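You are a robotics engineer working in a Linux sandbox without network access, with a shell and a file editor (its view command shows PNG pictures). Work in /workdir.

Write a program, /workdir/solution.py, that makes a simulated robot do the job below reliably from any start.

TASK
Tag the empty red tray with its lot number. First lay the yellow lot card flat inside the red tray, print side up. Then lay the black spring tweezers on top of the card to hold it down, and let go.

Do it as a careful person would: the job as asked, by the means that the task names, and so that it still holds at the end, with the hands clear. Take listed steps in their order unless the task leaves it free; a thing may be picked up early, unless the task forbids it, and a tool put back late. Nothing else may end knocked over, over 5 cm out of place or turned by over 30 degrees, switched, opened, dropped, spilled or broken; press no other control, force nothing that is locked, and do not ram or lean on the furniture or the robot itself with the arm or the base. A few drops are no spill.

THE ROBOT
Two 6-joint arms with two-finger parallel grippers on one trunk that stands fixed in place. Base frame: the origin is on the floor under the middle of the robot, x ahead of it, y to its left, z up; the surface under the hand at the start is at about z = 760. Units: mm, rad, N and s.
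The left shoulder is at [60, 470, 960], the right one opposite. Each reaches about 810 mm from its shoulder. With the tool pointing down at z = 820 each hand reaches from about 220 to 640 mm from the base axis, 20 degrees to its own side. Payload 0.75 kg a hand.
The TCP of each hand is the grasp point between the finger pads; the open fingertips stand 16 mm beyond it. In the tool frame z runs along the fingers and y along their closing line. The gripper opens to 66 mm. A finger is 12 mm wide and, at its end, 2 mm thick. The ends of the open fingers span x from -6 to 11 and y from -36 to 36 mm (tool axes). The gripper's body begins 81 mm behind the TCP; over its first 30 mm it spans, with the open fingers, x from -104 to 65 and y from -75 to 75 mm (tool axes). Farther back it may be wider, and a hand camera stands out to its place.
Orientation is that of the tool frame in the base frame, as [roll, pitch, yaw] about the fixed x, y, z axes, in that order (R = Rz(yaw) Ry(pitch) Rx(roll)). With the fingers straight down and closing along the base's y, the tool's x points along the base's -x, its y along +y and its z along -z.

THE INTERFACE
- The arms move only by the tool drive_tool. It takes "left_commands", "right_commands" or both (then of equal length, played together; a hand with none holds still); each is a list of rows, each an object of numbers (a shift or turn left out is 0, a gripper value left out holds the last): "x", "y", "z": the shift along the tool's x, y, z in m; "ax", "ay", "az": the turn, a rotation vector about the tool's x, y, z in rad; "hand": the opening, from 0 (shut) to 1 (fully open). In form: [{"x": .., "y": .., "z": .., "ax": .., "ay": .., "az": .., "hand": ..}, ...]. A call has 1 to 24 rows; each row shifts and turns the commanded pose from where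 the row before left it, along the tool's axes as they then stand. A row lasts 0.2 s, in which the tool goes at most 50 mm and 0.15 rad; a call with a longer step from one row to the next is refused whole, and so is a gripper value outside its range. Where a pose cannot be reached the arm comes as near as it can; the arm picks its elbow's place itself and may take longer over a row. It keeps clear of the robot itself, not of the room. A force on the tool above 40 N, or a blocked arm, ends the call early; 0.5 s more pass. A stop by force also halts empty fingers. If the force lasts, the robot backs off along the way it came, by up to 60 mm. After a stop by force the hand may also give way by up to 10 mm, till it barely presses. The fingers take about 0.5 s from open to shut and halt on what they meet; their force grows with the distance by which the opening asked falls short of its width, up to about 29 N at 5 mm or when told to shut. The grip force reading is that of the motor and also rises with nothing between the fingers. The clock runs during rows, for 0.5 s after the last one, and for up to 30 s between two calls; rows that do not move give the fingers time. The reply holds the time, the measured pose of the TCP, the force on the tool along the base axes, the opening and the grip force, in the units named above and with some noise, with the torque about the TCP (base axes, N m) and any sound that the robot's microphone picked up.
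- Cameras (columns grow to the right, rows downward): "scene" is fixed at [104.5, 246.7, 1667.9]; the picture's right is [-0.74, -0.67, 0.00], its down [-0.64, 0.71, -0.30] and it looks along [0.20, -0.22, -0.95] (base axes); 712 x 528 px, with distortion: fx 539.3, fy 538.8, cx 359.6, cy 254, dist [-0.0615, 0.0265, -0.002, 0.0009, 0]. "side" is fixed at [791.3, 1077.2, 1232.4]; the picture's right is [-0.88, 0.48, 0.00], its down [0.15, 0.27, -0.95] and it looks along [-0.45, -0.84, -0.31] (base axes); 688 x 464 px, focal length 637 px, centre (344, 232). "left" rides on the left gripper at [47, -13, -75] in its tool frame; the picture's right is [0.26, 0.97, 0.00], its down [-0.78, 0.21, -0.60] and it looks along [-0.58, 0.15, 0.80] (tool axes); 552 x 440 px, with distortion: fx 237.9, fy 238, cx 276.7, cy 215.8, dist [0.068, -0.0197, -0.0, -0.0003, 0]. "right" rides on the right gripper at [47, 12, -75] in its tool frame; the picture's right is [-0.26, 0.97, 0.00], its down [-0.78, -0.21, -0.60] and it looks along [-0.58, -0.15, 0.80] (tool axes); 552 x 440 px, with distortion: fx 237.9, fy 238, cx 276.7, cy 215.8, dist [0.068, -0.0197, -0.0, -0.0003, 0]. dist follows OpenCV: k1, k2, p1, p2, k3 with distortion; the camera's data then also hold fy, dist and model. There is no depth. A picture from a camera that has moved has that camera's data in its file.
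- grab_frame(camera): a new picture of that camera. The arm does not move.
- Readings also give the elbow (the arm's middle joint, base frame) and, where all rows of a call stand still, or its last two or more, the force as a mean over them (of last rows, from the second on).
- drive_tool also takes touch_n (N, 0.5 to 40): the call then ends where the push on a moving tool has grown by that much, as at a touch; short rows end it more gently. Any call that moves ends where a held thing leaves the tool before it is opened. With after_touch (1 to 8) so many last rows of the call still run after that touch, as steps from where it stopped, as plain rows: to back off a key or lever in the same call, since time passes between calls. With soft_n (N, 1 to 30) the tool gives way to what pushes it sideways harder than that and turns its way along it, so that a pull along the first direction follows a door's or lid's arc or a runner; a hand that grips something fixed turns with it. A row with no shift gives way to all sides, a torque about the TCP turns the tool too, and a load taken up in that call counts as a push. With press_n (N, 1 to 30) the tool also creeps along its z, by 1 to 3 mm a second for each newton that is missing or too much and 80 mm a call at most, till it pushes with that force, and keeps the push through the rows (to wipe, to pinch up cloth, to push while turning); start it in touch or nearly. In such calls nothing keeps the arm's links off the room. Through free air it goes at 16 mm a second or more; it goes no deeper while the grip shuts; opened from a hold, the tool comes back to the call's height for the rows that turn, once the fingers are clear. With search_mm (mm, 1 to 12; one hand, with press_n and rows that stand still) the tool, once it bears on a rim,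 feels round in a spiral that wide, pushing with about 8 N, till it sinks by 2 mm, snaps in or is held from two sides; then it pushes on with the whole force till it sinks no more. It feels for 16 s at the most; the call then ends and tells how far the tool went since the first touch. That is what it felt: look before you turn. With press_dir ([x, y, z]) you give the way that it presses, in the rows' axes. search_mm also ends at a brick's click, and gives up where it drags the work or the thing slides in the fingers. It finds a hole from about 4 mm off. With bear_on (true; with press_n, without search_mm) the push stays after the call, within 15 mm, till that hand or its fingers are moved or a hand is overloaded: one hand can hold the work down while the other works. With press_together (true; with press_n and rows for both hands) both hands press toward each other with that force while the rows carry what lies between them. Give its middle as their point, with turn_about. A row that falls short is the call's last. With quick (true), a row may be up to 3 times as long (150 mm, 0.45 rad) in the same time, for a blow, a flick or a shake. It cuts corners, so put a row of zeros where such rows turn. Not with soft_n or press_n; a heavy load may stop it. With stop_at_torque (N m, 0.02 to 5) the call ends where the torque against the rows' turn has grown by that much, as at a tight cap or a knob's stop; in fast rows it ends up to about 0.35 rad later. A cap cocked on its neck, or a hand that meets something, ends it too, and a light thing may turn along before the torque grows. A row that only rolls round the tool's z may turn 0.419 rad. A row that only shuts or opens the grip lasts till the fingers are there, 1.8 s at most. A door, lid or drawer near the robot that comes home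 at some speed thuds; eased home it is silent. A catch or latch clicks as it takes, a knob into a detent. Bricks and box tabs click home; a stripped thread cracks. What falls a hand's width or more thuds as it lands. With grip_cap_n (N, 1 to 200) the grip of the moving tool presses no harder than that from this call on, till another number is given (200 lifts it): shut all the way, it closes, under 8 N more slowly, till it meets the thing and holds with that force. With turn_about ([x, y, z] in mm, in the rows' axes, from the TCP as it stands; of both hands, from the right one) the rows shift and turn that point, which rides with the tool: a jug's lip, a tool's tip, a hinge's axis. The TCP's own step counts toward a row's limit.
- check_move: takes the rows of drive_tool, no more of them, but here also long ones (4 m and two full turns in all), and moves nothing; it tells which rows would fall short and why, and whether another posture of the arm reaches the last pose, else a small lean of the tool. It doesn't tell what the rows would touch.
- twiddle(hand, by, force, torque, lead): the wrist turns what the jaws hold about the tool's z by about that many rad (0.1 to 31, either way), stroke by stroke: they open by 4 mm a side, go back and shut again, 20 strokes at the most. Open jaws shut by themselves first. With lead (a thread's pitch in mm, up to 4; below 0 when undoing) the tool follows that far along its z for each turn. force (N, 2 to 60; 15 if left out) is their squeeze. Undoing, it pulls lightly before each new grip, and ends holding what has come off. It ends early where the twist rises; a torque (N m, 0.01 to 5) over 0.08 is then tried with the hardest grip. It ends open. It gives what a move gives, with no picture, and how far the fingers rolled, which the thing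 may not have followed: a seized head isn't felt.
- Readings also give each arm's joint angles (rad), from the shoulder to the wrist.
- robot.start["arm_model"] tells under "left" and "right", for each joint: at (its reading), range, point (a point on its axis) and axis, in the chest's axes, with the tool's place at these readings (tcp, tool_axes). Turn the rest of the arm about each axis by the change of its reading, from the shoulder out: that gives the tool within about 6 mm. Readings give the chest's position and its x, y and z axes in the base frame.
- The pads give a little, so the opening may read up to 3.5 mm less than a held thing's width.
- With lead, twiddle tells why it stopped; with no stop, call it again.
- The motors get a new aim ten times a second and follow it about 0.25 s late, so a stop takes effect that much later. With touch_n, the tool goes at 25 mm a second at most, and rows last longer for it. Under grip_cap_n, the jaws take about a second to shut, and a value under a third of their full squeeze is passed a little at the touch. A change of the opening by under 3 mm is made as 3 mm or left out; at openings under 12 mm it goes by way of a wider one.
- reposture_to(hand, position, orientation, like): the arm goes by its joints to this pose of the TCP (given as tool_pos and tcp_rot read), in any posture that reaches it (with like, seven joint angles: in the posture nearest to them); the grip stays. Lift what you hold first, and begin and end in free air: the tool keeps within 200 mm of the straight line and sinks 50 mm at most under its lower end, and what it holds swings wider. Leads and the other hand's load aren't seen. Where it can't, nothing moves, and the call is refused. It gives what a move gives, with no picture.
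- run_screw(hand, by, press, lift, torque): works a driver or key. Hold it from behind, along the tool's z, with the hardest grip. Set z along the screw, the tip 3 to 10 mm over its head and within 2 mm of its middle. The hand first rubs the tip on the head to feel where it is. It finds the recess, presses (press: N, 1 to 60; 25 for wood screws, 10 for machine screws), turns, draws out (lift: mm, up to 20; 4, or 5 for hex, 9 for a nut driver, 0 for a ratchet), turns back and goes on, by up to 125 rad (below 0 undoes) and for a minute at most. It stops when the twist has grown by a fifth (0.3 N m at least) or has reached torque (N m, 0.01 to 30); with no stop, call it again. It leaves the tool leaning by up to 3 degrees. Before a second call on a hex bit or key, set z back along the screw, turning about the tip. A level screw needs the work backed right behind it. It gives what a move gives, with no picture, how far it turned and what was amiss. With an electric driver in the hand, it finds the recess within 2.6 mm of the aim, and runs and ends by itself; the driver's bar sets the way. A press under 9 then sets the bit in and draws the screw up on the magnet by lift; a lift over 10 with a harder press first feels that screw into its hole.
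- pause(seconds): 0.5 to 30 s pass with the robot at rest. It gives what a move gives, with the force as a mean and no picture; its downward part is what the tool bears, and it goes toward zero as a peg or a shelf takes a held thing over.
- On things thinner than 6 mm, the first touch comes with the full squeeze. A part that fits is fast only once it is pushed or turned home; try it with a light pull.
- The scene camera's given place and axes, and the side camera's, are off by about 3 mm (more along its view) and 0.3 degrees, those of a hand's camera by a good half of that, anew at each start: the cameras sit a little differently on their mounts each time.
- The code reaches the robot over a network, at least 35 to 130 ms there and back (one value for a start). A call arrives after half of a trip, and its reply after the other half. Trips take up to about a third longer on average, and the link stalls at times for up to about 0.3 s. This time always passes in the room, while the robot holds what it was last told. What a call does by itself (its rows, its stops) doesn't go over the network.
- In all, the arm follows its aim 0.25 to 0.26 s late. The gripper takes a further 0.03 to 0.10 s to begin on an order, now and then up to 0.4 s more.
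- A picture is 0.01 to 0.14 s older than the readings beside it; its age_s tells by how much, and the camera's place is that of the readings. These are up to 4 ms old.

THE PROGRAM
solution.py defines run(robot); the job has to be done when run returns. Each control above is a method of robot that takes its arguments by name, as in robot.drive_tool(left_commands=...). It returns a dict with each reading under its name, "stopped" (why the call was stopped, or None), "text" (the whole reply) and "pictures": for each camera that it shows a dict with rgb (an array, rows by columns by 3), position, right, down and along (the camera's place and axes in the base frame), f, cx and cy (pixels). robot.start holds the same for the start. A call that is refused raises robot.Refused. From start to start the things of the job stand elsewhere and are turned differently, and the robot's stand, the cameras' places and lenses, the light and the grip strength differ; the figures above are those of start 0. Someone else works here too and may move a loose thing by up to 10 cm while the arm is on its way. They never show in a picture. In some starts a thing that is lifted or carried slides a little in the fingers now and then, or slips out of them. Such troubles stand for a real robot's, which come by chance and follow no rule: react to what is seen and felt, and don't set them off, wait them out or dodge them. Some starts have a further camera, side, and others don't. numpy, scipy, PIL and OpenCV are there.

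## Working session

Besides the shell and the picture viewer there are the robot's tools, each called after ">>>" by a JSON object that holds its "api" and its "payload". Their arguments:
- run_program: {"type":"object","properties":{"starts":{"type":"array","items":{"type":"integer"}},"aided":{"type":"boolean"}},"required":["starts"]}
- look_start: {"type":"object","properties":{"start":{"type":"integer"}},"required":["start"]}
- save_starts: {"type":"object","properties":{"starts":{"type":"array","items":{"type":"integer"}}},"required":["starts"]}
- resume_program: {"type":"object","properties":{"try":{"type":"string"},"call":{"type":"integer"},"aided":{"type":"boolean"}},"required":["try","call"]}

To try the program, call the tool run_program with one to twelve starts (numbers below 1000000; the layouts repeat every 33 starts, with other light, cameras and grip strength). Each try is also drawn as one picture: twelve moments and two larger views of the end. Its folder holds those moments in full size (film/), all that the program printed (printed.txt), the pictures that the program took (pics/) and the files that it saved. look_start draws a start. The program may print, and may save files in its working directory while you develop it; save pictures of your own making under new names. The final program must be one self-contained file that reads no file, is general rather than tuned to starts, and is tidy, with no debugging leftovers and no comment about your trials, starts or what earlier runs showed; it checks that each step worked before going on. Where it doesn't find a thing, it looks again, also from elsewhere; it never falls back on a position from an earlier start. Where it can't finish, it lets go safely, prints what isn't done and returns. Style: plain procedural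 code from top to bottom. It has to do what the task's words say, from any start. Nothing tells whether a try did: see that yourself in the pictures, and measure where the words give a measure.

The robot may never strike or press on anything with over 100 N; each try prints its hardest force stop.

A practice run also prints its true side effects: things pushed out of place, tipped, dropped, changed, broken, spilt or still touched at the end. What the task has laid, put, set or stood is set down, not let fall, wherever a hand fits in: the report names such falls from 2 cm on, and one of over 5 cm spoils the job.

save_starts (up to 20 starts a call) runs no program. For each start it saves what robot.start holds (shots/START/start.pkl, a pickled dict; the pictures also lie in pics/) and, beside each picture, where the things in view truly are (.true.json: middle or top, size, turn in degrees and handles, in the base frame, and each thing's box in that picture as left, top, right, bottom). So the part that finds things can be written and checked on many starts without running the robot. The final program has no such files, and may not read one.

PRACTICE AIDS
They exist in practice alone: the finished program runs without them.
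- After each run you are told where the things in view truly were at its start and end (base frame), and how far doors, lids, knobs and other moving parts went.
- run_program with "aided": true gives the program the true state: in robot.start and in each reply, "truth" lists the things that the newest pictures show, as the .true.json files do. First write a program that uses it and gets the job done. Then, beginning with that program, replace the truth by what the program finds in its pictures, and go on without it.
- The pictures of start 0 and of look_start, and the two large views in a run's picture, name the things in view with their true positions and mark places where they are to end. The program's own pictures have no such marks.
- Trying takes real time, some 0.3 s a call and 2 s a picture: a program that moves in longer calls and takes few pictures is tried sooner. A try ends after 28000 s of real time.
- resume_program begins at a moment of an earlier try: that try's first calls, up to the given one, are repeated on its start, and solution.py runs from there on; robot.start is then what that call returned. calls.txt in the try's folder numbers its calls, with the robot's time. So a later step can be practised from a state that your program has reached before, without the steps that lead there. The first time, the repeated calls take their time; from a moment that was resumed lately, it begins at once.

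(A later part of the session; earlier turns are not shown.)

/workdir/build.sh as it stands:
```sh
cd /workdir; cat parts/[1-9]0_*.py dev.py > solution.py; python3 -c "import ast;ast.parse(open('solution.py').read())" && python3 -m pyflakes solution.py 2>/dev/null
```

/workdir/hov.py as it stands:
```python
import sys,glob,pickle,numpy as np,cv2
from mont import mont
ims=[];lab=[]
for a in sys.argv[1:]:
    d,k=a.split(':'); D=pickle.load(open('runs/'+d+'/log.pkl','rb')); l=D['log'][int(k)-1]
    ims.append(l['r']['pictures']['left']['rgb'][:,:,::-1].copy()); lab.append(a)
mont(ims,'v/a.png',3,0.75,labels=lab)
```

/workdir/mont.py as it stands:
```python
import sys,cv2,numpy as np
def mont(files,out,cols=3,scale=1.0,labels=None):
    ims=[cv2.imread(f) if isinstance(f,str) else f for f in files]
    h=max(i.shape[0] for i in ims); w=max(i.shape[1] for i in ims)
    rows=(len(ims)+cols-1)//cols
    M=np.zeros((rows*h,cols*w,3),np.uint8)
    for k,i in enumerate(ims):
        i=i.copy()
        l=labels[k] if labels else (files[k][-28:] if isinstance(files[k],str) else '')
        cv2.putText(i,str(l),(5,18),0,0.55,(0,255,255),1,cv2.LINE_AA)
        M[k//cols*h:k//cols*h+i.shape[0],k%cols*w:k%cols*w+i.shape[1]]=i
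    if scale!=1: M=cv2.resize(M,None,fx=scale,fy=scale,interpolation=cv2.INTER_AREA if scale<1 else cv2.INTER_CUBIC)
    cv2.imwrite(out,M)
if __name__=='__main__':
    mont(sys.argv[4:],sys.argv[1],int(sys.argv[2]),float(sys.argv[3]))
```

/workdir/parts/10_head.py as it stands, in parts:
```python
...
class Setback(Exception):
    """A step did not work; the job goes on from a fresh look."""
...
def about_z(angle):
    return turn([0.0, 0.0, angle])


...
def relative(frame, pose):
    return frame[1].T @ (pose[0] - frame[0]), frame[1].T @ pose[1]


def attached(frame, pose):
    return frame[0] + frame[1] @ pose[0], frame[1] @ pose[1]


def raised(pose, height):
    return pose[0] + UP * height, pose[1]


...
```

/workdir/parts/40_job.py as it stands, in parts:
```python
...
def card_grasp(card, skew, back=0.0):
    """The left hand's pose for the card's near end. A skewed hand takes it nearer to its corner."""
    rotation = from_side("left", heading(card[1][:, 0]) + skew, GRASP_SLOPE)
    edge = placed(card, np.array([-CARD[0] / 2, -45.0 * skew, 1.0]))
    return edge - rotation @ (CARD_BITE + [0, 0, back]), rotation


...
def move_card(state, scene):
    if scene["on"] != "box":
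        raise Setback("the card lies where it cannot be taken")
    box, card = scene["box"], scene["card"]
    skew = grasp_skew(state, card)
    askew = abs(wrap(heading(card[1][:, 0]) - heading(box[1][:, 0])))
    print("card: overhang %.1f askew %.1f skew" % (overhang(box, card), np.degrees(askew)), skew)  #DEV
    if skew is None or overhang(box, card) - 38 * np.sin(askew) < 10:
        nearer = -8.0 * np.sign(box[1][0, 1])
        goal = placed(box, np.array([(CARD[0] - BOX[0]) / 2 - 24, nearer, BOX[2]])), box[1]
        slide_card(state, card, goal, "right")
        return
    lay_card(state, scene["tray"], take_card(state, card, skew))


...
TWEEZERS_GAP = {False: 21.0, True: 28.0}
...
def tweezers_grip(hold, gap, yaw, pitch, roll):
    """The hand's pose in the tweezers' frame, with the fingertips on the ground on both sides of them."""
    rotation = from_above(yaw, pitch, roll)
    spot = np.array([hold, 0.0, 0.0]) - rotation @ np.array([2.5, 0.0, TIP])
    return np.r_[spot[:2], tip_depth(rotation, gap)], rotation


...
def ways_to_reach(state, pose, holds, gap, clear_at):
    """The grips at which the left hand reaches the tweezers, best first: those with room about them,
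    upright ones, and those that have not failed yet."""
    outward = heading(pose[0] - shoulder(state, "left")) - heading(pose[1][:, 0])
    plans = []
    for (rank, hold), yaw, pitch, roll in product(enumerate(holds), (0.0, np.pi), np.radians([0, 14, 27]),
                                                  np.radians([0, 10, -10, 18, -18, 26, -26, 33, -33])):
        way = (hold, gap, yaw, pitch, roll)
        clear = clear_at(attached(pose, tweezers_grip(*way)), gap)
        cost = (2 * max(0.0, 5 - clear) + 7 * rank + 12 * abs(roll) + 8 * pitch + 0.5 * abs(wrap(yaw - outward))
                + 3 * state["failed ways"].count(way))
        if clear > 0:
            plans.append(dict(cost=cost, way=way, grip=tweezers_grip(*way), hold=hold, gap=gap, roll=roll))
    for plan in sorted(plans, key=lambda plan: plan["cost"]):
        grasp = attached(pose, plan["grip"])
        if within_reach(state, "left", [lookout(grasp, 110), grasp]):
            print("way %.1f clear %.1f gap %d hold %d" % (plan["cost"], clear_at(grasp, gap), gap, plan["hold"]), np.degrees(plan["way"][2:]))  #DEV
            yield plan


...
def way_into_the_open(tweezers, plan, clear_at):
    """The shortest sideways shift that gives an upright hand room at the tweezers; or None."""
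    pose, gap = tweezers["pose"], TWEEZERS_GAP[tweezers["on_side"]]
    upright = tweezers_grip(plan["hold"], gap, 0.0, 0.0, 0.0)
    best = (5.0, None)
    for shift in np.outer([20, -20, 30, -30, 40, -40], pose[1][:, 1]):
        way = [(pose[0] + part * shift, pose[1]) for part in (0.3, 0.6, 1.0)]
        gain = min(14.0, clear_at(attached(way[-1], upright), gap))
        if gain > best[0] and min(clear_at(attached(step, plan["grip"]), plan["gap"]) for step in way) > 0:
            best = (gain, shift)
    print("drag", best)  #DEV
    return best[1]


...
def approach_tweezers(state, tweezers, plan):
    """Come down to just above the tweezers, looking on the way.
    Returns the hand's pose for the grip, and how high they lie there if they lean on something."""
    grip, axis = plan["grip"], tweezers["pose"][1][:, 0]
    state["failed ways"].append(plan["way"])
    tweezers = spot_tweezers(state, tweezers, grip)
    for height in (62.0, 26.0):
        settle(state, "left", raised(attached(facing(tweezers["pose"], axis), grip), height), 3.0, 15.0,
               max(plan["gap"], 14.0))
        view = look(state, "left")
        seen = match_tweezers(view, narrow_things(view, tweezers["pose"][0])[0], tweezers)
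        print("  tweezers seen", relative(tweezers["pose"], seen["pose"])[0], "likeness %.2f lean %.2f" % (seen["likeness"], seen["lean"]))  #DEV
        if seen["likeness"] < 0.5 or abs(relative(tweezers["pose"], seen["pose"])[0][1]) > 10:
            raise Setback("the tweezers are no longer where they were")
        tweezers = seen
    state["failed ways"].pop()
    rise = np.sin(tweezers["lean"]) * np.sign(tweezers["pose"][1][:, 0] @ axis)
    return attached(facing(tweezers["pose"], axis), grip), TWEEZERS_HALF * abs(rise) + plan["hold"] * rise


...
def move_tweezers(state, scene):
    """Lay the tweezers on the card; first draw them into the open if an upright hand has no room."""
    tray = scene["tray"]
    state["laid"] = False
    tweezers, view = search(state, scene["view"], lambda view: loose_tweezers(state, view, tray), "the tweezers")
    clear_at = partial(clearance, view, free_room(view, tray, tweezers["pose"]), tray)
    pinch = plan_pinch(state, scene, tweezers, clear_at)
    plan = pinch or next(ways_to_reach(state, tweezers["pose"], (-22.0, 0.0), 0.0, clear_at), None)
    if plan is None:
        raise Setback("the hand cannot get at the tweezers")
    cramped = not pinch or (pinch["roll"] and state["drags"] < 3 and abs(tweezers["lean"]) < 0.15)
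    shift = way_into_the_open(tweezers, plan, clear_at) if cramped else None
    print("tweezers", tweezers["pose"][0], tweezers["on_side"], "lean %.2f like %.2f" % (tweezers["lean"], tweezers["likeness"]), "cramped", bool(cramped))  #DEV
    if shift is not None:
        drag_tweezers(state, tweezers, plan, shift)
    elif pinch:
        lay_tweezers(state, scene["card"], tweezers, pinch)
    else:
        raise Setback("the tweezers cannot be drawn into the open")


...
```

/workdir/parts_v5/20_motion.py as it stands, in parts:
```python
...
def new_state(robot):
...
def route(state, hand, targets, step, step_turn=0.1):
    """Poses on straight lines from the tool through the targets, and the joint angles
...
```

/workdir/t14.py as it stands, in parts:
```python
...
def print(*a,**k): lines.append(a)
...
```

View /workdir/runs/028_start147/film.png

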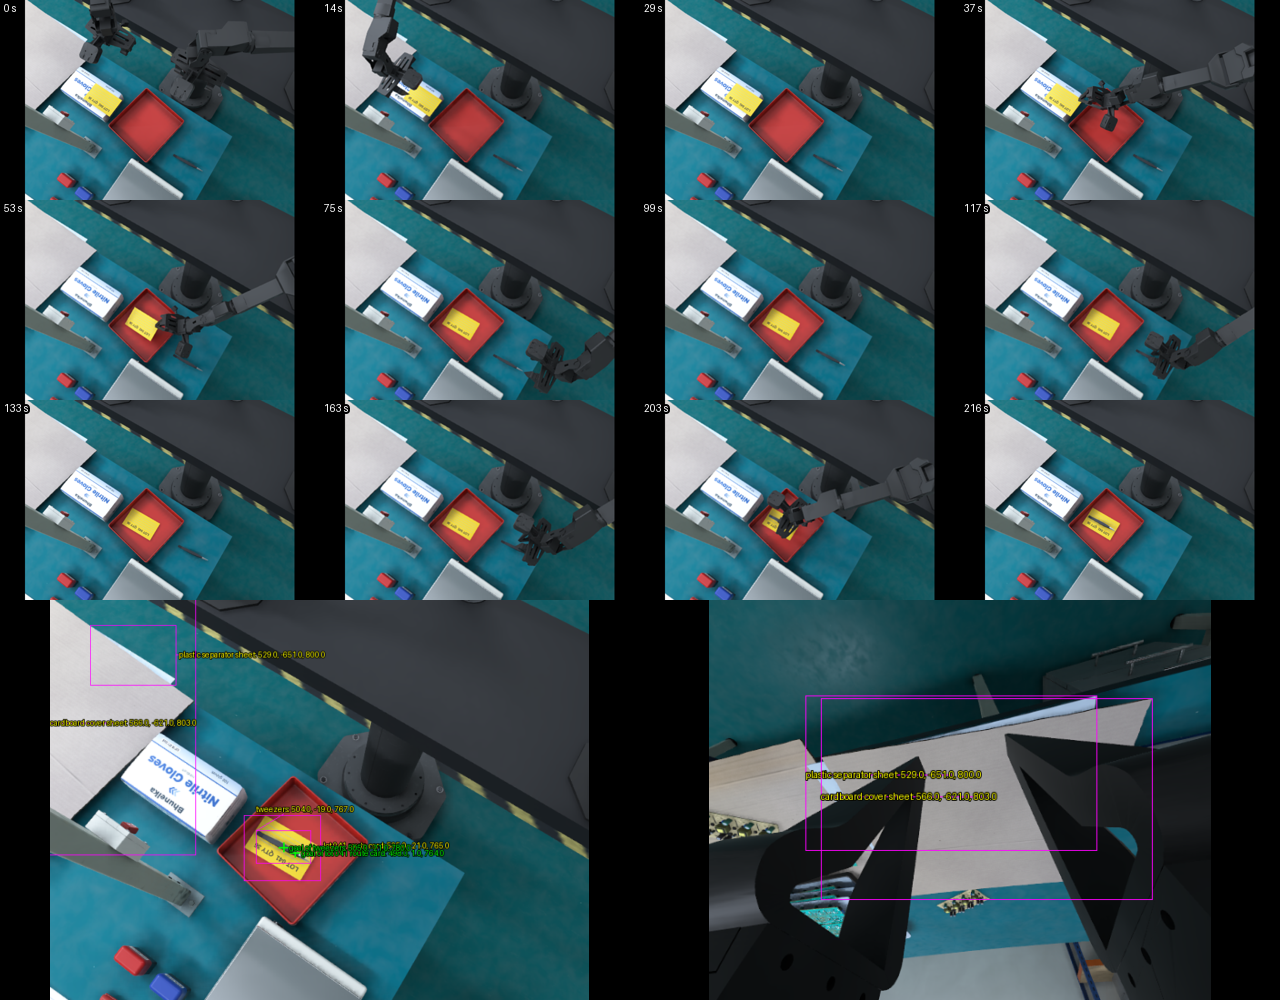

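```bash
cd /workdir && export OMP_NUM_THREADS=1 OPENBLAS_NUM_THREADS=1 && cat > t23.py <<'E'
import sys,pickle,builtins,glob,time
exec(''.join(open(f).read() for f in sorted(glob.glob('parts/*.py'))))
np.set_printoptions(precision=2,suppress=True)
D=pickle.load(open('runs/028_start147/log.pkl','rb'))
class R: pass
r=R(); r.start=D['start']; st=new_state(r); st['reading']=D['log'][3]['last']
for c in [(520,-183),(520,-190),(526,-192),(512,-175),(512,-183),(518,-185),(505,-180)]:
    card=(np.array([*c,826.]),about_z(-np.pi/2)); o=[]
    for skew in np.radians([0,10,20,30,35,40]):
        a=route(st,'left',[raised(card_grasp(card, skew, 70), 35), card_grasp(card, skew),raised(card_grasp(card, skew, -12), 95)],80,0.3)[1]
        o.append('%.2f/%.2f'%(a[1:,2].min(),a[1:,4].min()) if a is not None else '--')
    print(c,o)
for l in D['log'][16:36]:
    if l['call']=='drive_tool': print(l['r']['left_joint angles'],l['r']['left_wrist_force'])
E
python3 t23.py; grep -H "card:" runs/0*start{15,48,81,114,147}/trace.txt | cut -c1-120
```

```text
(520, -183) ['--', '--', '0.55/0.41', '0.73/0.19', '0.78/0.12', '0.80/0.13']
(520, -190) ['--', '--', '--', '0.66/0.20', '0.71/0.13', '0.73/0.14']
(526, -192) ['--', '--', '--', '0.58/0.21', '0.64/0.15', '0.67/0.15']
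(512, -175) ['--', '--', '0.72/0.39', '0.86/0.17', '0.89/0.08', '0.91/0.11']
(512, -183) ['--', '--', '0.64/0.39', '0.79/0.17', '0.83/0.10', '0.85/0.13']
(518, -185) ['--', '--', '0.54/0.41', '0.73/0.19', '0.77/0.11', '0.80/0.14']
(505, -180) ['--', '--', '0.73/0.37', '0.86/0.16', '0.90/0.08', '0.91/0.12']
[0.89, 0.723, 0.0, 1.297, 0.761, 0.192, 0.735] [-12.7, 13.9, 5.9]
[0.899, 0.918, 0.0, 1.124, 0.81, 0.14, 0.681] [-12.4, 10.6, 10.4]
[0.904, 1.038, 0.0, 0.935, 0.585, 0.19, 0.908] [-18.0, 15.0, 7.7]
[0.906, 1.04, 0.0, 0.932, 0.59, 0.185, 0.904] [-9.5, 8.4, 6.6]
[0.909, 0.967, 0.0, 0.768, 0.271, 0.415, 1.234] [-3.4, 3.4, -9.3]
[0.7, 0.525, 0.0, 1.632, 1.304, 0.257, 0.065] [5.6, -3.1, 1.3]
[0.693, 0.632, 0.0, 1.691, 1.89, 0.271, -0.552] [2.7, -3.9, 6.0]
[0.689, 0.667, 0.0, 1.7, 1.962, 0.276, -0.632] [-1.4, -0.6, 5.6]
[0.698, 0.686, 0.0, 1.648, 1.609, 0.23, -0.283] [-6.0, 7.2, 7.5]
[0.712, 0.712, 0.0, 1.55, 0.831, 0.264, 0.496] [-9.2, 8.2, 6.4]
[0.73, 0.756, 0.0, 1.435, 0.401, 0.417, 0.92] [-15.3, 14.0, 3.2]
[0.742, 0.803, 0.0, 1.299, 0.199, 0.635, 1.121] [-16.5, 16.1, 2.8]
[0.745, 0.707, 0.0, 1.265, 0.168, 0.761, 1.159] [-1.8, 1.0, -8.7]
[-0.602, -0.387, 0.0, 2.009, 0.024, 1.506, -0.623] [-7.0, -7.1, -9.0]
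runs/012_start15/trace.txt:[3] card: overhang 18.5 askew 0.1 skew None
runs/012_start15/trace.txt:[9] card: overhang -44.9 askew 0.5 skew None
runs/012_start15/trace.txt:[18] card: overhang 16.9 askew 0.6 skew None
runs/012_start15/trace.txt:[27] card: overhang 23.8 askew 0.6 skew None
runs/012_start15/trace.txt:[36] card: overhang 25.7 askew 0.1 skew None
runs/012_start15/trace.txt:[45] card: overhang 27.9 askew 0.0 skew None
runs/012_start15/trace.txt:[54] card: overhang 28.4 askew 0.1 skew None
runs/012_start15/trace.txt:[63] card: overhang 29.0 askew 0.3 skew None
runs/013_start15/trace.txt:[3] card: overhang 18.5 askew 0.1 skew None
runs/013_start15/trace.txt:[13] card: overhang 25.4 askew 0.6 skew 0.5235987755982988
runs/013_start15/trace.txt:[25]   at card: edge [1.25 5.4  1.24]
runs/014_start15/trace.txt:[3] card: overhang 18.5 askew 0.1 skew None
runs/014_start15/trace.txt:[15] card: overhang 25.5 askew 1.1 skew 0.5235987755982988
runs/014_start15/trace.txt:[27]   at card: edge [2.58 5.4  1.63]
runs/016_start48/trace.txt:[4] card: overhang 19.0 askew 0.0 skew 0.5235987755982988
runs/016_start48/trace.txt:[17]   at card: edge [1.29 1.01 0.23]
runs/028_start147/trace.txt:[4] card: overhang 20.2 askew 0.3 skew None
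runs/028_start147/trace.txt:[16] card: overhang 22.8 askew 0.4 skew 0.5235987755982988
runs/028_start147/trace.txt:[24]   at card: edge [2.49 6.42 1.92]grep: runs/0*start81/trace.txt: No such file or directory
grep: runs/0*start114/trace.txt: No such file or directory
```

```bash
cd /workdir && cat > off2.py <<'E'
import glob,re,sys,numpy as np,pickle
R=[]
for d in sorted(glob.glob('runs/*_start*')):
    n=int(d[5:8])
    if n<19: continue
    try: t=open(d+'/trace.txt').read(); D=pickle.load(open(d+'/log.pkl','rb'))['log']
    except: continue
    i=t.rfind('tweezers found')
    if i<0 or 'truth set' not in t[i:] or 'True lean' in t[i:i+120]: continue
    u=t[i:]; dl=[float(x) for x in re.findall(r'tweezers (?:found \S+|seen) \[\s*(-?[\d.]+)',u)]
    k,c,y=re.findall(r'truth set (\d+) tweezers (\[.*?\]) (-?[\d.]+)',u)[0]
    tr=D[-1]['r']['truth']; card=[x for x in tr if 'route' in x['name']][0]; tray=[x for x in tr if 'tray' in x['name']][0]
    c=np.array(eval(c)); ax=np.array([np.cos(np.radians(float(y))),np.sin(np.radians(float(y)))])
    cc=np.array(card['centre'][:2]); tc=np.array(tray.get('centre',tray.get('top'))[:2])
    plan=np.clip((tc-cc)@ax,-6,6) if n>=28 else 0
    way=re.findall(r'way .*hold (-?\d+) \[\s*(\d+)\.\s+(\d+)',t[:i])[-1]
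    e=(c[:2]-cc)@ax-plan
    R.append(dl+[e,float(way[1])]); print(d[5:],dl,'err %.1f'%e,way)
R=np.array([r for r in R if len(r)==5])
for y in (0,180):
    S=R[R[:,4]==y]; print(y,len(S),S.mean(0).round(1),S.std(0).round(1),np.linalg.lstsq(np.c_[S[:,:3],np.ones(len(S))],S[:,3],rcond=None)[0].round(2))
E
python3 off2.py; python3 hov.py 028_start145:31 028_start145:33 028_start145:35 027_start135:38 027_start135:40 027_start135:42
```

```text
019_start1 [0.31, 0.2, -1.23] err 4.5 ('0', '180', '0')
019_start11 [1.93, -3.11, 2.34] err -1.6 ('0', '0', '0')
019_start2 [-12.03, -2.39, -2.68] err 10.9 ('-10', '180', '0')
019_start31 [-21.51, -38.22, -18.89] err 0.9 ('0', '180', '0')
024_start67 [3.67, 0.0, -1.07] err 5.1 ('0', '180', '0')
024_start68 [-2.99, -8.79, 10.56] err 3.0 ('0', '0', '0')
024_start77 [-3.45, -6.63, 8.47] err -2.4 ('0', '0', '0')
024_start78 [-5.77, 1.33, -0.59] err 4.6 ('0', '180', '14')
024_start87 [1.56, -0.15, -0.37] err 6.0 ('0', '180', '0')
027_start121 [-3.66, 0.03, -0.95] err 0.0 ('0', '180', '0')
027_start131 [7.34, -2.05, -0.42] err 0.0 ('0', '180', '0')
027_start132 [4.17, 0.22, -8.28] err 8.8 ('0', '0', '0')
027_start133 [4.63, -2.22, 0.35] err 0.0 ('0', '180', '0')
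027_start134 [-3.8, -7.18, 8.69] err -1.0 ('0', '0', '0')
027_start135 [-2.9, -5.53, -4.0] err 15.3 ('0', '0', '14')
027_start136 [-0.76, 0.56, -0.22] err 2.1 ('0', '180', '0')
027_start137 [-6.19, 0.06, -7.46] err 3.1 ('0', '0', '0')
028_start138 [-0.76, -7.71, 7.81] err 3.3 ('0', '0', '0')
028_start139 [-4.44, -6.67, 7.01] err -3.9 ('0', '0', '0')
028_start140 [4.36, 0.35, -1.7] err 4.1 ('0', '180', '0')
028_start141 [-4.65, -0.71, -1.41] err -2.1 ('0', '180', '0')
028_start142 [-3.61, -7.09, 8.66] err -2.7 ('0', '0', '0')
028_start143 [-1.71, 0.45, -5.97] err 6.4 ('0', '0', '0')
028_start144 [-1.79, -0.16, 0.18] err 3.7 ('0', '180', '14')
028_start145 [-4.65, 0.66, -13.38] err 17.0 ('0', '0', '0')
028_start146 [-5.21, -2.85, 3.93] err 1.1 ('0', '0', '0')
028_start147 [4.86, -0.23, -0.74] err -3.9 ('0', '180', '27')
028_start148 [3.12, -0.22, -0.88] err -2.0 ('0', '180', '0')
028_start149 [1.57, -6.87, 8.15] err 0.5 ('0', '0', '0')
0 14 [-2.3 -4.4  1.9  3.4  0. ] [2.9 3.3 7.7 6.2 0. ] [ 0.13 -2.2  -1.5  -3.08]
180 15 [ -1.4  -2.9  -2.    2.3 180. ] [7.3 9.5 4.6 3.7 0. ] [-0.32  0.49 -0.58  2.08]
```

View /workdir/v/a.png

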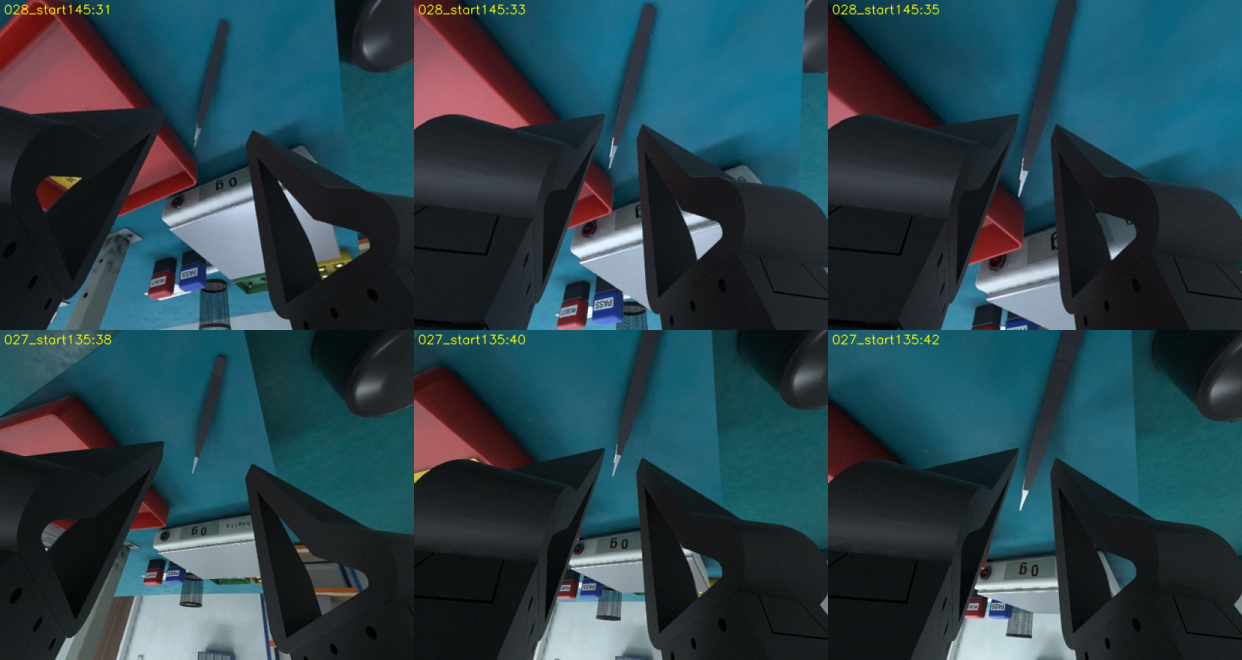

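```bash
cd /workdir && python3 - <<'E'
p='parts/40_job.py'
s=open(p).read()
s=s.replace('''        if seen["likeness"] < 0.5 or abs(relative(tweezers["pose"], seen["pose"])[0][1]) > 10:
            raise Setback("the tweezers are no longer where they were")
        tweezers = seen
''','''        along, across, _ = relative(tweezers["pose"], seen["pose"])[0]
        if seen["likeness"] < 0.5 or abs(along) > 22 or abs(across) > 10:
            raise Setback("the tweezers are no longer where they were")
        # From so near, one end is out of sight: the picture tells little about their place lengthwise.
        middle = seen["pose"][0] - seen["pose"][1][:, 0] * (along - np.clip(along, -1.5, 1.5))
        tweezers = dict(seen, pose=(middle, seen["pose"][1]))
''')
s=s.replace('''    """The shortest sideways shift that gives an upright hand room at the tweezers; or None."""
    pose, gap = tweezers["pose"], TWEEZERS_GAP[tweezers["on_side"]]
    upright = tweezers_grip(plan["hold"], gap, 0.0, 0.0, 0.0)
    best = (5.0, None)
''','''    """The shortest sideways shift that gives an upright hand room at the tweezers.
    None if there is no such shift, or no need for it."""
    pose, gap = tweezers["pose"], TWEEZERS_GAP[tweezers["on_side"]]
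    upright = tweezers_grip(plan["hold"], gap, 0.0, 0.0, 0.0)
    best = (max(5.0, clear_at(attached(pose, upright), gap) + 6), None)
''')
s=s.replace('nearer = -8.0 * np.sign','nearer = -14.0 * np.sign')
s=s.replace('''            print("way %.1f clear %.1f gap %d hold %d" % (plan["cost"], clear_at(grasp, gap), gap, plan["hold"]), np.degrees(plan["way"][2:]))  #DEV
''','')
s=s.replace('''    cramped = not pinch or''','''    print("way %.1f clear %.1f gap %d hold %d" % (plan["cost"], clear_at(attached(tweezers["pose"], plan["grip"]), plan["gap"]), plan["gap"], plan["hold"]), np.degrees(plan["way"][2:]))  #DEV
    cramped = not pinch or''')
open(p,'w').write(s)
E
sh build.sh
```

```text
(no output)
```

>>> {"api": "run_program", "payload": {"starts": [180,213,163,196,167,176,150,151,152,153], "aided": true}}

```text
start 180: the program ran to its end; ended at 103 s after 60 calls; force stops 0; side effects: route card doesn't lie flat; picture: runs/029_start180/film.png
truly, at the start (base frame, mm): lot 041 route card middle [520.0, -183.0, 827.0], turned -90.0 degrees; red reject tray top [498.0, 1.0, 764.0], turned -9.0 degrees; tweezers middle [531.0, 208.0, 761.0], turned 94.0 degrees; box of nitrile gloves middle [520.0, -243.0, 793.0], turned -90.0 degrees; bench lamp switch middle [642.0, -130.0, 1090.0], turned to 12.0 degrees (shut -12.0, open 12.0); red reject tray middle [498.0, 1.0, 780.0], turned -9.0 degrees; tweezer leg middle [531.0, 204.0, 770.0], turned to 10.6 degrees (shut 11.0, open 0.0); tare key middle [628.0, 60.0, 786.0], slid to -0.0 (shut 0.0, open 2.0); cardboard cover sheet middle [566.0, -621.0, 803.0], turned -90.0 degrees; plastic separator sheet middle [529.0, -651.0, 800.0], turned -90.0 degrees; reject stamp middle [820.0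, -110.0, 795.0], turned -90.0 degrees
truly, at the end (base frame, mm): lot 041 route card middle [521.0, -51.0, 785.0], turned -95.0 degrees; red reject tray top [498.0, 1.0, 764.0], turned -9.0 degrees; tweezers middle [531.0, 208.0, 761.0], turned 94.0 degrees; plastic separator sheet middle [529.0, -651.0, 800.0], turned -90.0 degrees; cardboard cover sheet middle [566.0, -621.0, 803.0], turned -90.0 degrees
truly, parts that move: bench lamp switch turns from -12 (shut) to 12 (open) degrees: 12 at the start, 12 to 12 on the way, 12 at the end; tweezer leg turns from 11 (shut) to 0 (open) degrees: 10.6 at the start, 10.6 to 10.6 on the way, 10.6 at the end; tare key slides from 0 (shut) to 2 (open) mm: -0 at the start, -0 to -0 on the way, -0 at the end
Setback: the card lies where it cannot be taken
Setback: the card lies where it cannot be taken
Setback: the card lies where it cannot be taken
Setback: the card lies where it cannot be taken
Setback: the card lies where it cannot be taken
Setback: the card lies where it cannot be taken
Setback: the card lies where it cannot be taken
Setback: the card lies where it cannot be taken
Setback: the card lies where it cannot be taken
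Setback: the card lies where it cannot be taken
Setback: the card lies where it cannot be taken
Setback: the card lies where it cannot be taken
Not done: the card is not in the tray, and the tweezers are not on it.

start 213: the program ran to its end; ended at 143 s after 82 calls; force stops 0; side effects: none; picture: runs/029_start213/film.png
truly, at the start (base frame, mm): lot 041 route card middle [520.0, -183.0, 827.0], turned -90.0 degrees; red reject tray top [498.0, 1.0, 764.0], turned -9.0 degrees; tweezers middle [531.0, 208.0, 761.0], turned 94.0 degrees; red reject tray middle [498.0, 1.0, 780.0], turned -9.0 degrees; plastic separator sheet middle [529.0, -651.0, 800.0], turned -90.0 degrees; tweezer leg middle [531.0, 204.0, 770.0], turned to 10.6 degrees (shut 11.0, open 0.0); cardboard cover sheet middle [566.0, -621.0, 803.0], turned -90.0 degrees; tare key middle [628.0, 60.0, 786.0], slid to -0.0 (shut 0.0, open 2.0); bench lamp switch middle [642.0, -130.0, 1090.0], turned to 12.0 degrees (shut -12.0, open 12.0)
truly, at the end (base frame, mm): lot 041 route card middle [506.0, -21.0, 765.0], turned -89.0 degrees; red reject tray top [498.0, 1.0, 764.0], turned -9.0 degrees; tweezers middle [507.0, -10.0, 767.0], turned 112.0 degrees; plastic separator sheet middle [529.0, -651.0, 800.0], turned -90.0 degrees; cardboard cover sheet middle [566.0, -621.0, 803.0], turned -90.0 degrees
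truly, parts that move: tweezer leg turns from 11 (shut) to 0 (open) degrees: 10.6 at the start, 7.7 to 10.7 on the way, 10.6 at the end; tare key slides from 0 (shut) to 2 (open) mm: -0 at the start, -0 to -0 on the way, -0 at the end; bench lamp switch turns from -12 (shut) to 12 (open) degrees: 12 at the start, 12 to 12 on the way, 12 at the end
Setback: the left arm was stopped: stopped in row 7 (left hand): the held thing left the tool; the c
The card lies in the tray and the tweezers lie on it.

start 163: the program ran to its end; ended at 177 s after 100 calls; force stops 0; side effects: none; picture: runs/029_start163/film.png
truly, at the start (base frame, mm): lot 041 route card middle [420.0, -133.0, 827.0], turned -90.0 degrees; red reject tray top [347.0, 93.0, 764.0], turned -75.0 degrees; tweezers middle [392.0, 239.0, 761.0], turned 0.0 degrees; bench lamp switch middle [542.0, -80.0, 1090.0], turned to 12.0 degrees (shut -12.0, open 12.0); box of nitrile gloves middle [420.0, -193.0, 793.0], turned -90.0 degrees; red reject tray middle [347.0, 93.0, 780.0], turned -75.0 degrees; tweezer leg middle [389.0, 239.0, 770.0], turned to 10.6 degrees (shut 11.0, open 0.0); tare key middle [528.0, 110.0, 786.0], slid to -0.0 (shut 0.0, open 2.0); circuit board panel middle [365.0, -435.0, 769.0], turned 179.0 degrees; bench scale middle [650.0, 190.0, 786.0], turned -90.0 degrees; circuit board panel middle [540.0, -435.0, 769.0], turned 180.0 degrees
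truly, at the end (base frame, mm): lot 041 route card middle [350.0, 64.0, 765.0], turned -74.0 degrees; red reject tray top [347.0, 93.0, 764.0], turned -75.0 degrees; tweezers middle [349.0, 63.0, 767.0], turned -74.0 degrees; plastic separator sheet middle [430.0, -601.0, 800.0], turned -90.0 degrees; cardboard cover sheet middle [467.0, -571.0, 803.0], turned -90.0 degrees; plastic separator sheet middle [448.0, -605.0, 779.0], turned -90.0 degrees; circuit board panel middle [365.0, -435.0, 769.0], turned 179.0 degrees; circuit board panel middle [540.0, -435.0, 769.0], turned 180.0 degrees
truly, parts that move: bench lamp switch turns from -12 (shut) to 12 (open) degrees: 12 at the start, 12 to 12 on the way, 12 at the end; tweezer leg turns from 11 (shut) to 0 (open) degrees: 10.6 at the start, 8.1 to 10.7 on the way, 10.6 at the end; tare key slides from 0 (shut) to 2 (open) mm: -0 at the start, -0 to -0 on the way, -0 at the end
Setback: the card has been moved
The card lies in the tray and the tweezers lie on it.

start 196: the program ran to its end; ended at 155 s after 86 calls; force stops 0; side effects: none; picture: runs/029_start196/film.png
truly, at the start (base frame, mm): lot 041 route card middle [420.0, -133.0, 827.0], turned -90.0 degrees; red reject tray top [347.0, 93.0, 764.0], turned -75.0 degrees; tweezers middle [392.0, 239.0, 761.0], turned 0.0 degrees; red reject tray middle [347.0, 93.0, 780.0], turned -75.0 degrees; tweezer leg middle [389.0, 239.0, 770.0], turned to 10.6 degrees (shut 11.0, open 0.0); box of nitrile gloves middle [420.0, -193.0, 793.0], turned -90.0 degrees; bench lamp switch middle [542.0, -80.0, 1090.0], turned to 12.0 degrees (shut -12.0, open 12.0); tare key middle [528.0, 110.0, 786.0], slid to -0.0 (shut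 0.0, open 2.0); bench scale middle [650.0, 190.0, 786.0], turned -90.0 degrees; circuit board panel middle [540.0, -435.0, 769.0], turned 180.0 degrees; pass stamp middle [720.0, 20.0, 795.0], turned -90.0 degrees; reject stamp middle [720.0, -60.0, 795.0], turned -90.0 degrees
truly, at the end (base frame, mm): lot 041 route card middle [353.0, 62.0, 765.0], turned -75.0 degrees; red reject tray top [347.0, 93.0, 764.0], turned -75.0 degrees; tweezers middle [355.0, 65.0, 767.0], turned -75.0 degrees; plastic separator sheet middle [429.0, -601.0, 800.0], turned -90.0 degrees; cardboard cover sheet middle [466.0, -571.0, 803.0], turned -90.0 degrees; plastic separator sheet middle [448.0, -606.0, 779.0], turned -90.0 degrees; circuit board panel middle [540.0, -435.0, 769.0], turned 180.0 degrees
truly, parts that move: tweezer leg turns from 11 (shut) to 0 (open) degrees: 10.6 at the start, 9.3 to 10.7 on the way, 10.6 at the end; bench lamp switch turns from -12 (shut) to 12 (open) degrees: 12 at the start, 12 to 12 on the way, 12 at the end; tare key slides from 0 (shut) to 2 (open) mm: -0 at the start, -0 to -0 on the way, -0 at the end
Setback: the card has been moved
The card lies in the tray and the tweezers lie on it.

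start 167: the program ran to its end; ended at 118 s after 68 calls; force stops 0; side effects: none; picture: runs/029_start167/film.png
truly, at the start (base frame, mm): lot 041 route card middle [420.0, -133.0, 827.0], turned -90.0 degrees; red reject tray top [400.0, 60.0, 764.0], turned -90.0 degrees; tweezers middle [351.0, 190.0, 761.0], turned -1.0 degrees; bench lamp switch middle [542.0, -80.0, 1090.0], turned to 12.0 degrees (shut -12.0, open 12.0); tweezer leg middle [348.0, 190.0, 770.0], turned to 10.6 degrees (shut 11.0, open 0.0); red reject tray middle [400.0, 60.0, 780.0], turned -90.0 degrees; box of nitrile gloves middle [420.0, -193.0, 793.0], turned -90.0 degrees; tare key middle [528.0, 110.0, 786.0], slid to -0.0 (shut 0.0, open 2.0); bench scale middle [650.0, 190.0, 786.0], turned -90.0 degrees
truly, at the end (base frame, mm): lot 041 route card middle [398.0, 33.0, 765.0], turned -88.0 degrees; red reject tray top [400.0, 60.0, 764.0], turned -90.0 degrees; tweezers middle [395.0, 34.0, 767.0], turned -89.0 degrees; plastic separator sheet middle [429.0, -601.0, 800.0], turned -90.0 degrees; cardboard cover sheet middle [466.0, -571.0, 803.0], turned -90.0 degrees; plastic separator sheet middle [448.0, -606.0, 779.0], turned -90.0 degrees; circuit board panel middle [540.0, -435.0, 769.0], turned 180.0 degrees
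truly, parts that move: bench lamp switch turns from -12 (shut) to 12 (open) degrees: 12 at the start, 12 to 12 on the way, 12 at the end; tweezer leg turns from 11 (shut) to 0 (open) degrees: 10.6 at the start, 8.8 to 10.7 on the way, 10.6 at the end; tare key slides from 0 (shut) to 2 (open) mm: -0 at the start, -0 to -0 on the way, -0 at the end
The card lies in the tray and the tweezers lie on it.

start 176: the program ran to its end; ended at 152 s after 86 calls; force stops 0; side effects: none; picture: runs/029_start176/film.png
truly, at the start (base frame, mm): lot 041 route card middle [420.0, -83.0, 827.0], turned -90.0 degrees; red reject tray top [362.0, 130.0, 764.0], turned 7.0 degrees; tweezers middle [394.0, 268.0, 761.0], turned 1.0 degrees; bench lamp switch middle [542.0, -30.0, 1090.0], turned to 12.0 degrees (shut -12.0, open 12.0); tweezer leg middle [391.0, 268.0, 770.0], turned to 10.6 degrees (shut 11.0, open 0.0); red reject tray middle [362.0, 130.0, 780.0], turned 7.0 degrees; tare key middle [528.0, 160.0, 786.0], slid to -0.0 (shut 0.0, open 2.0); box of nitrile gloves middle [420.0, -143.0, 793.0], turned -90.0 degrees; bench scale middle [650.0, 240.0, 786.0], turned -90.0 degrees; circuit board panel middle [365.0, -385.0, 769.0], turned 179.0 degrees; pass stamp middle [720.0, 70.0, 795.0], turned -90.0 degrees; circuit board panel middle [540.0, -385.0, 769.0], turned 180.0 degrees
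truly, at the end (base frame, mm): lot 041 route card middle [371.0, 106.0, 765.0], turned -84.0 degrees; red reject tray top [362.0, 130.0, 764.0], turned 7.0 degrees; tweezers middle [371.0, 109.0, 767.0], turned -84.0 degrees; plastic separator sheet middle [429.0, -551.0, 800.0], turned -90.0 degrees; cardboard cover sheet middle [466.0, -521.0, 803.0], turned -90.0 degrees; plastic separator sheet middle [448.0, -556.0, 779.0], turned -90.0 degrees; circuit board panel middle [365.0, -385.0, 769.0], turned 179.0 degrees
truly, parts that move: bench lamp switch turns from -12 (shut) to 12 (open) degrees: 12 at the start, 12 to 12 on the way, 12 at the end; tweezer leg turns from 11 (shut) to 0 (open) degrees: 10.6 at the start, 9.3 to 10.7 on the way, 10.6 at the end; tare key slides from 0 (shut) to 2 (open) mm: -0 at the start, -0 to -0 on the way, -0 at the end
Setback: the card has been moved
The card lies in the tray and the tweezers lie on it.

start 150: the program ran to its end; ended at 87 s after 51 calls; force stops 0; side effects: none; picture: runs/029_start150/film.png
truly, at the start (base frame, mm): lot 041 route card middle [420.0, -83.0, 827.0], turned -90.0 degrees; red reject tray top [373.0, 135.0, 764.0], turned 78.0 degrees; tweezers middle [434.0, 343.0, 761.0], turned -55.0 degrees; bench lamp switch middle [542.0, -30.0, 1090.0], turned to 12.0 degrees (shut -12.0, open 12.0); box of nitrile gloves middle [420.0, -143.0, 793.0], turned -90.0 degrees; red reject tray middle [373.0, 135.0, 780.0], turned 78.0 degrees; tweezer leg middle [432.0, 346.0, 770.0], turned to 10.6 degrees (shut 11.0, open 0.0); tare key middle [528.0, 160.0, 786.0], slid to -0.0 (shut 0.0, open 2.0); bench scale middle [650.0, 240.0, 786.0], turned -90.0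 degrees
truly, at the end (base frame, mm): lot 041 route card middle [365.0, 110.0, 765.0], turned -101.0 degrees; red reject tray top [373.0, 135.0, 764.0], turned 78.0 degrees; tweezers middle [363.0, 111.0, 767.0], turned -101.0 degrees; plastic separator sheet middle [429.0, -551.0, 800.0], turned -90.0 degrees; cardboard cover sheet middle [466.0, -521.0, 803.0], turned -90.0 degrees; plastic separator sheet middle [448.0, -556.0, 779.0], turned -90.0 degrees; circuit board panel middle [365.0, -385.0, 769.0], turned 179.0 degrees; circuit board panel middle [540.0, -385.0, 769.0], turned 180.0 degrees
truly, parts that move: bench lamp switch turns from -12 (shut) to 12 (open) degrees: 12 at the start, 12 to 12 on the way, 12 at the end; tweezer leg turns from 11 (shut) to 0 (open) degrees: 10.6 at the start, 10.1 to 10.6 on the way, 10.6 at the end; tare key slides from 0 (shut) to 2 (open) mm: -0 at the start, -0 to -0 on the way, -0 at the end; top pedestal drawer slides from 0 (shut) to 455 (open) mm: 0 at the start, 0 to 0 on the way, 0 at the end
The card lies in the tray and the tweezers lie on it.

start 151: the program ran to its end; ended at 88 s after 52 calls; force stops 0; side effects: none; picture: runs/029_start151/film.png
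truly, at the start (base frame, mm): lot 041 route card middle [420.0, -133.0, 827.0], turned -90.0 degrees; red reject tray top [378.0, 58.0, 764.0], turned 19.0 degrees; tweezers middle [388.0, 287.0, 761.0], turned -81.0 degrees; bench lamp switch middle [542.0, -80.0, 1090.0], turned to 12.0 degrees (shut -12.0, open 12.0); box of nitrile gloves middle [420.0, -193.0, 793.0], turned -90.0 degrees; red reject tray middle [378.0, 58.0, 780.0], turned 19.0 degrees; tweezer leg middle [387.0, 290.0, 770.0], turned to 10.6 degrees (shut 11.0, open 0.0); tare key middle [528.0, 110.0, 786.0], slid to -0.0 (shut 0.0, open 2.0); bench scale middle [650.0, 190.0, 786.0], turned -90.0 degrees; circuit board panel middle [365.0, -435.0, 769.0], turned 179.0 degrees; circuit board panel middle [540.0, -435.0, 769.0], turned 180.0 degrees; reject stamp middle [720.0, -60.0, 795.0], turned -90.0 degrees
truly, at the end (base frame, mm): lot 041 route card middle [379.0, 33.0, 765.0], turned -69.0 degrees; red reject tray top [378.0, 58.0, 764.0], turned 19.0 degrees; tweezers middle [376.0, 34.0, 767.0], turned -69.0 degrees; plastic separator sheet middle [429.0, -601.0, 800.0], turned -90.0 degrees; cardboard cover sheet middle [466.0, -571.0, 803.0], turned -90.0 degrees; plastic separator sheet middle [448.0, -606.0, 779.0], turned -90.0 degrees; circuit board panel middle [365.0, -435.0, 769.0], turned 179.0 degrees; circuit board panel middle [540.0, -435.0, 769.0], turned 180.0 degrees
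truly, parts that move: bench lamp switch turns from -12 (shut) to 12 (open) degrees: 12 at the start, 12 to 12 on the way, 12 at the end; tweezer leg turns from 11 (shut) to 0 (open) degrees: 10.6 at the start, 10.4 to 10.6 on the way, 10.6 at the end; tare key slides from 0 (shut) to 2 (open) mm: -0 at the start, -0 to -0 on the way, -0 at the end
The card lies in the tray and the tweezers lie on it.

start 152: the program ran to its end; ended at 108 s after 63 calls; force stops 0; side effects: none; picture: runs/029_start152/film.png
truly, at the start (base frame, mm): lot 041 route card middle [420.0, -83.0, 827.0], turned -90.0 degrees; red reject tray top [385.0, 102.0, 764.0], turned 101.0 degrees; tweezers middle [400.0, 268.0, 761.0], turned -13.0 degrees; box of nitrile gloves middle [420.0, -143.0, 793.0], turned -90.0 degrees; bench lamp switch middle [542.0, -30.0, 1090.0], turned to 12.0 degrees (shut -12.0, open 12.0); red reject tray middle [385.0, 102.0, 780.0], turned 101.0 degrees; tweezer leg middle [396.0, 269.0, 770.0], turned to 10.6 degrees (shut 11.0, open 0.0); tare key middle [528.0, 160.0, 786.0], slid to -0.0 (shut 0.0, open 2.0); circuit board panel middle [540.0, -385.0, 769.0], turned 180.0 degrees; bench scale middle [650.0, 240.0, 786.0], turned -90.0 degrees; reject stamp middle [720.0, -10.0, 795.0], turned -90.0 degrees
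truly, at the end (base frame, mm): lot 041 route card middle [386.0, 75.0, 765.0], turned -77.0 degrees; red reject tray top [385.0, 102.0, 764.0], turned 101.0 degrees; tweezers middle [385.0, 80.0, 767.0], turned -78.0 degrees; plastic separator sheet middle [429.0, -551.0, 800.0], turned -90.0 degrees; cardboard cover sheet middle [466.0, -521.0, 803.0], turned -90.0 degrees; circuit board panel middle [540.0, -385.0, 769.0], turned 180.0 degrees
truly, parts that move: bench lamp switch turns from -12 (shut) to 12 (open) degrees: 12 at the start, 12 to 12 on the way, 12 at the end; tweezer leg turns from 11 (shut) to 0 (open) degrees: 10.6 at the start, 10.6 to 10.7 on the way, 10.6 at the end; tare key slides from 0 (shut) to 2 (open) mm: -0 at the start, -0 to -0 on the way, -0 at the end
Setback: the tweezers are no longer where they were
The card lies in the tray and the tweezers lie on it.

start 153: the program ran to its end; ended at 120 s after 68 calls; force stops 0; side effects: none; picture: runs/029_start153/film.png
truly, at the start (base frame, mm): lot 041 route card middle [420.0, -83.0, 827.0], turned -90.0 degrees; red reject tray top [398.0, 89.0, 764.0], turned -5.0 degrees; tweezers middle [493.0, 324.0, 761.0], turned 84.0 degrees; box of nitrile gloves middle [420.0, -143.0, 793.0], turned -90.0 degrees; bench lamp switch middle [542.0, -30.0, 1090.0], turned to 12.0 degrees (shut -12.0, open 12.0); tare key middle [528.0, 160.0, 786.0], slid to -0.0 (shut 0.0, open 2.0); tweezer leg middle [493.0, 320.0, 770.0], turned to 10.6 degrees (shut 11.0, open 0.0); red reject tray middle [398.0, 89.0, 780.0], turned -5.0 degrees; bench scale middle [650.0, 240.0, 786.0], turned -90.0 degrees; circuit board panel middle [365.0, -385.0, 769.0],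 turned 179.0 degrees; pass stamp middle [720.0, 70.0, 795.0], turned -90.0 degrees; reject stamp middle [720.0, -10.0, 795.0], turned -90.0 degrees; circuit board panel middle [540.0, -385.0, 769.0], turned 180.0 degrees
truly, at the end (base frame, mm): lot 041 route card middle [400.0, 70.0, 765.0], turned -95.0 degrees; red reject tray top [398.0, 89.0, 764.0], turned -5.0 degrees; tweezers middle [403.0, 77.0, 767.0], turned 85.0 degrees; plastic separator sheet middle [429.0, -551.0, 800.0], turned -90.0 degrees; cardboard cover sheet middle [466.0, -521.0, 803.0], turned -90.0 degrees; plastic separator sheet middle [448.0, -556.0, 779.0], turned -90.0 degrees; circuit board panel middle [365.0, -385.0, 769.0], turned 179.0 degrees; circuit board panel middle [540.0, -385.0, 769.0], turned 180.0 degrees
truly, parts that move: bench lamp switch turns from -12 (shut) to 12 (open) degrees: 12 at the start, 12 to 12 on the way, 12 at the end; tare key slides from 0 (shut) to 2 (open) mm: -0 at the start, -0 to -0 on the way, -0 at the end; tweezer leg turns from 11 (shut) to 0 (open) degrees: 10.6 at the start, 9.4 to 10.7 on the way, 10.6 at the end; top pedestal drawer slides from 0 (shut) to 455 (open) mm: 0 at the start, 0 to 0 on the way, 0 at the end
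Setback: the card has been moved
The card lies in the tray and the tweezers lie on it.
```

```bash
cd /workdir && grep -v "correct\|touch" runs/029_start180/trace.txt | cut -c1-170 | sed -n 2,45p
```

```text
[13] survey tray [494.45  -0.07 760.  ] 171 card [ 524.22 -189.25  836.22] room -164.5 share 0.28
[14] empty grip 21.6 0.0
[14] card: overhang -7.7 askew 0.1 skew None
[16]   sight right 464 share 1.00 off 17.0 thing [-1.07  2.63  0.  ] offsets [-1.76  0.05  0.08  0.69  0.37 -1.  ]
[17]   unmoved? [-13.27   6.94   0.  ] 0.38860103626943004
[19]   sight right 464 share 0.99 off 2.5 thing [-2.88 -0.6   0.  ] offsets [-1.84  0.11  0.05  0.9   0.57 -0.97]
[23]   slid [ 8.03  0.06 -2.13] [-13.8, -13.0, 7.6]
[37] survey tray [494.44  -0.26 760.  ] 171 card [ 534.05 -171.84  830.14] room -126.2 share 0.29
[37] card: overhang -4.5 askew 0.1 skew None
[39]   sight right 461 share 0.99 off 26.7 thing [0.07 4.43 0.  ] offsets [-2.55 -0.14  0.38  0.6   0.77 -1.24]
[40]   unmoved? [-15.73  16.56   0.  ] 0.3712574850299401
[42]   sight right 450 share 0.99 off 2.9 thing [-2.84 -0.78  0.  ] offsets [-2.64 -0.12  0.33  0.72  0.9  -1.16]
[46]   slid [ 5.76  0.79 -1.41] [-14.8, -12.9, 6.1]
[49] survey tray [494.43  -0.25 760.  ] 171 card [516.51 -53.42 792.56] room -14.8 share 0.67
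[49] Setback: the card lies where it cannot be taken
[50] survey tray [494.43  -0.26 760.  ] 171 card [516.48 -53.43 792.79] room -14.3 share 0.71
[50] Setback: the card lies where it cannot be taken
[51] survey tray [494.43  -0.24 760.  ] 171 card [516.5  -53.4  792.38] room -14.6 share 0.67
[51] Setback: the card lies where it cannot be taken
[52] survey tray [494.42  -0.26 760.  ] 171 card [516.53 -53.36 792.41] room -14.4 share 0.69
[52] Setback: the card lies where it cannot be taken
[53] survey tray [494.42  -0.24 760.  ] 171 card [516.5  -53.39 792.35] room -14.4 share 0.70
[53] Setback: the card lies where it cannot be taken
[54] survey tray [494.42  -0.24 760.  ] 171 card [516.43 -53.49 793.2 ] room -14.7 share 0.67
[54] Setback: the card lies where it cannot be taken
[55] survey tray [494.43  -0.25 760.  ] 171 card [516.49 -53.4  792.46] room -14.5 share 0.69
[55] Setback: the card lies where it cannot be taken
[56] survey tray [494.43  -0.25 760.  ] 171 card [516.47 -53.45 792.87] room -14.6 share 0.66
[56] Setback: the card lies where it cannot be taken
[57] survey tray [494.41  -0.24 760.  ] 171 card [516.5  -53.35 792.44] room -14.3 share 0.70
[57] Setback: the card lies where it cannot be taken
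[58] survey tray [494.44  -0.24 760.  ] 171 card [516.42 -53.44 793.44] room -15.2 share 0.64
[58] Setback: the card lies where it cannot be taken
[59] survey tray [494.42  -0.24 760.  ] 171 card [516.54 -53.31 792.  ] room -14.3 share 0.71
[59] Setback: the card lies where it cannot be taken
[60] survey tray [494.41  -0.24 760.  ] 171 card [516.5  -53.39 792.56] room -14.4 share 0.69
[60] Setback: the card lies where it cannot be taken
[60] Not done: the card is not in the tray, and the tweezers are not on it.
```

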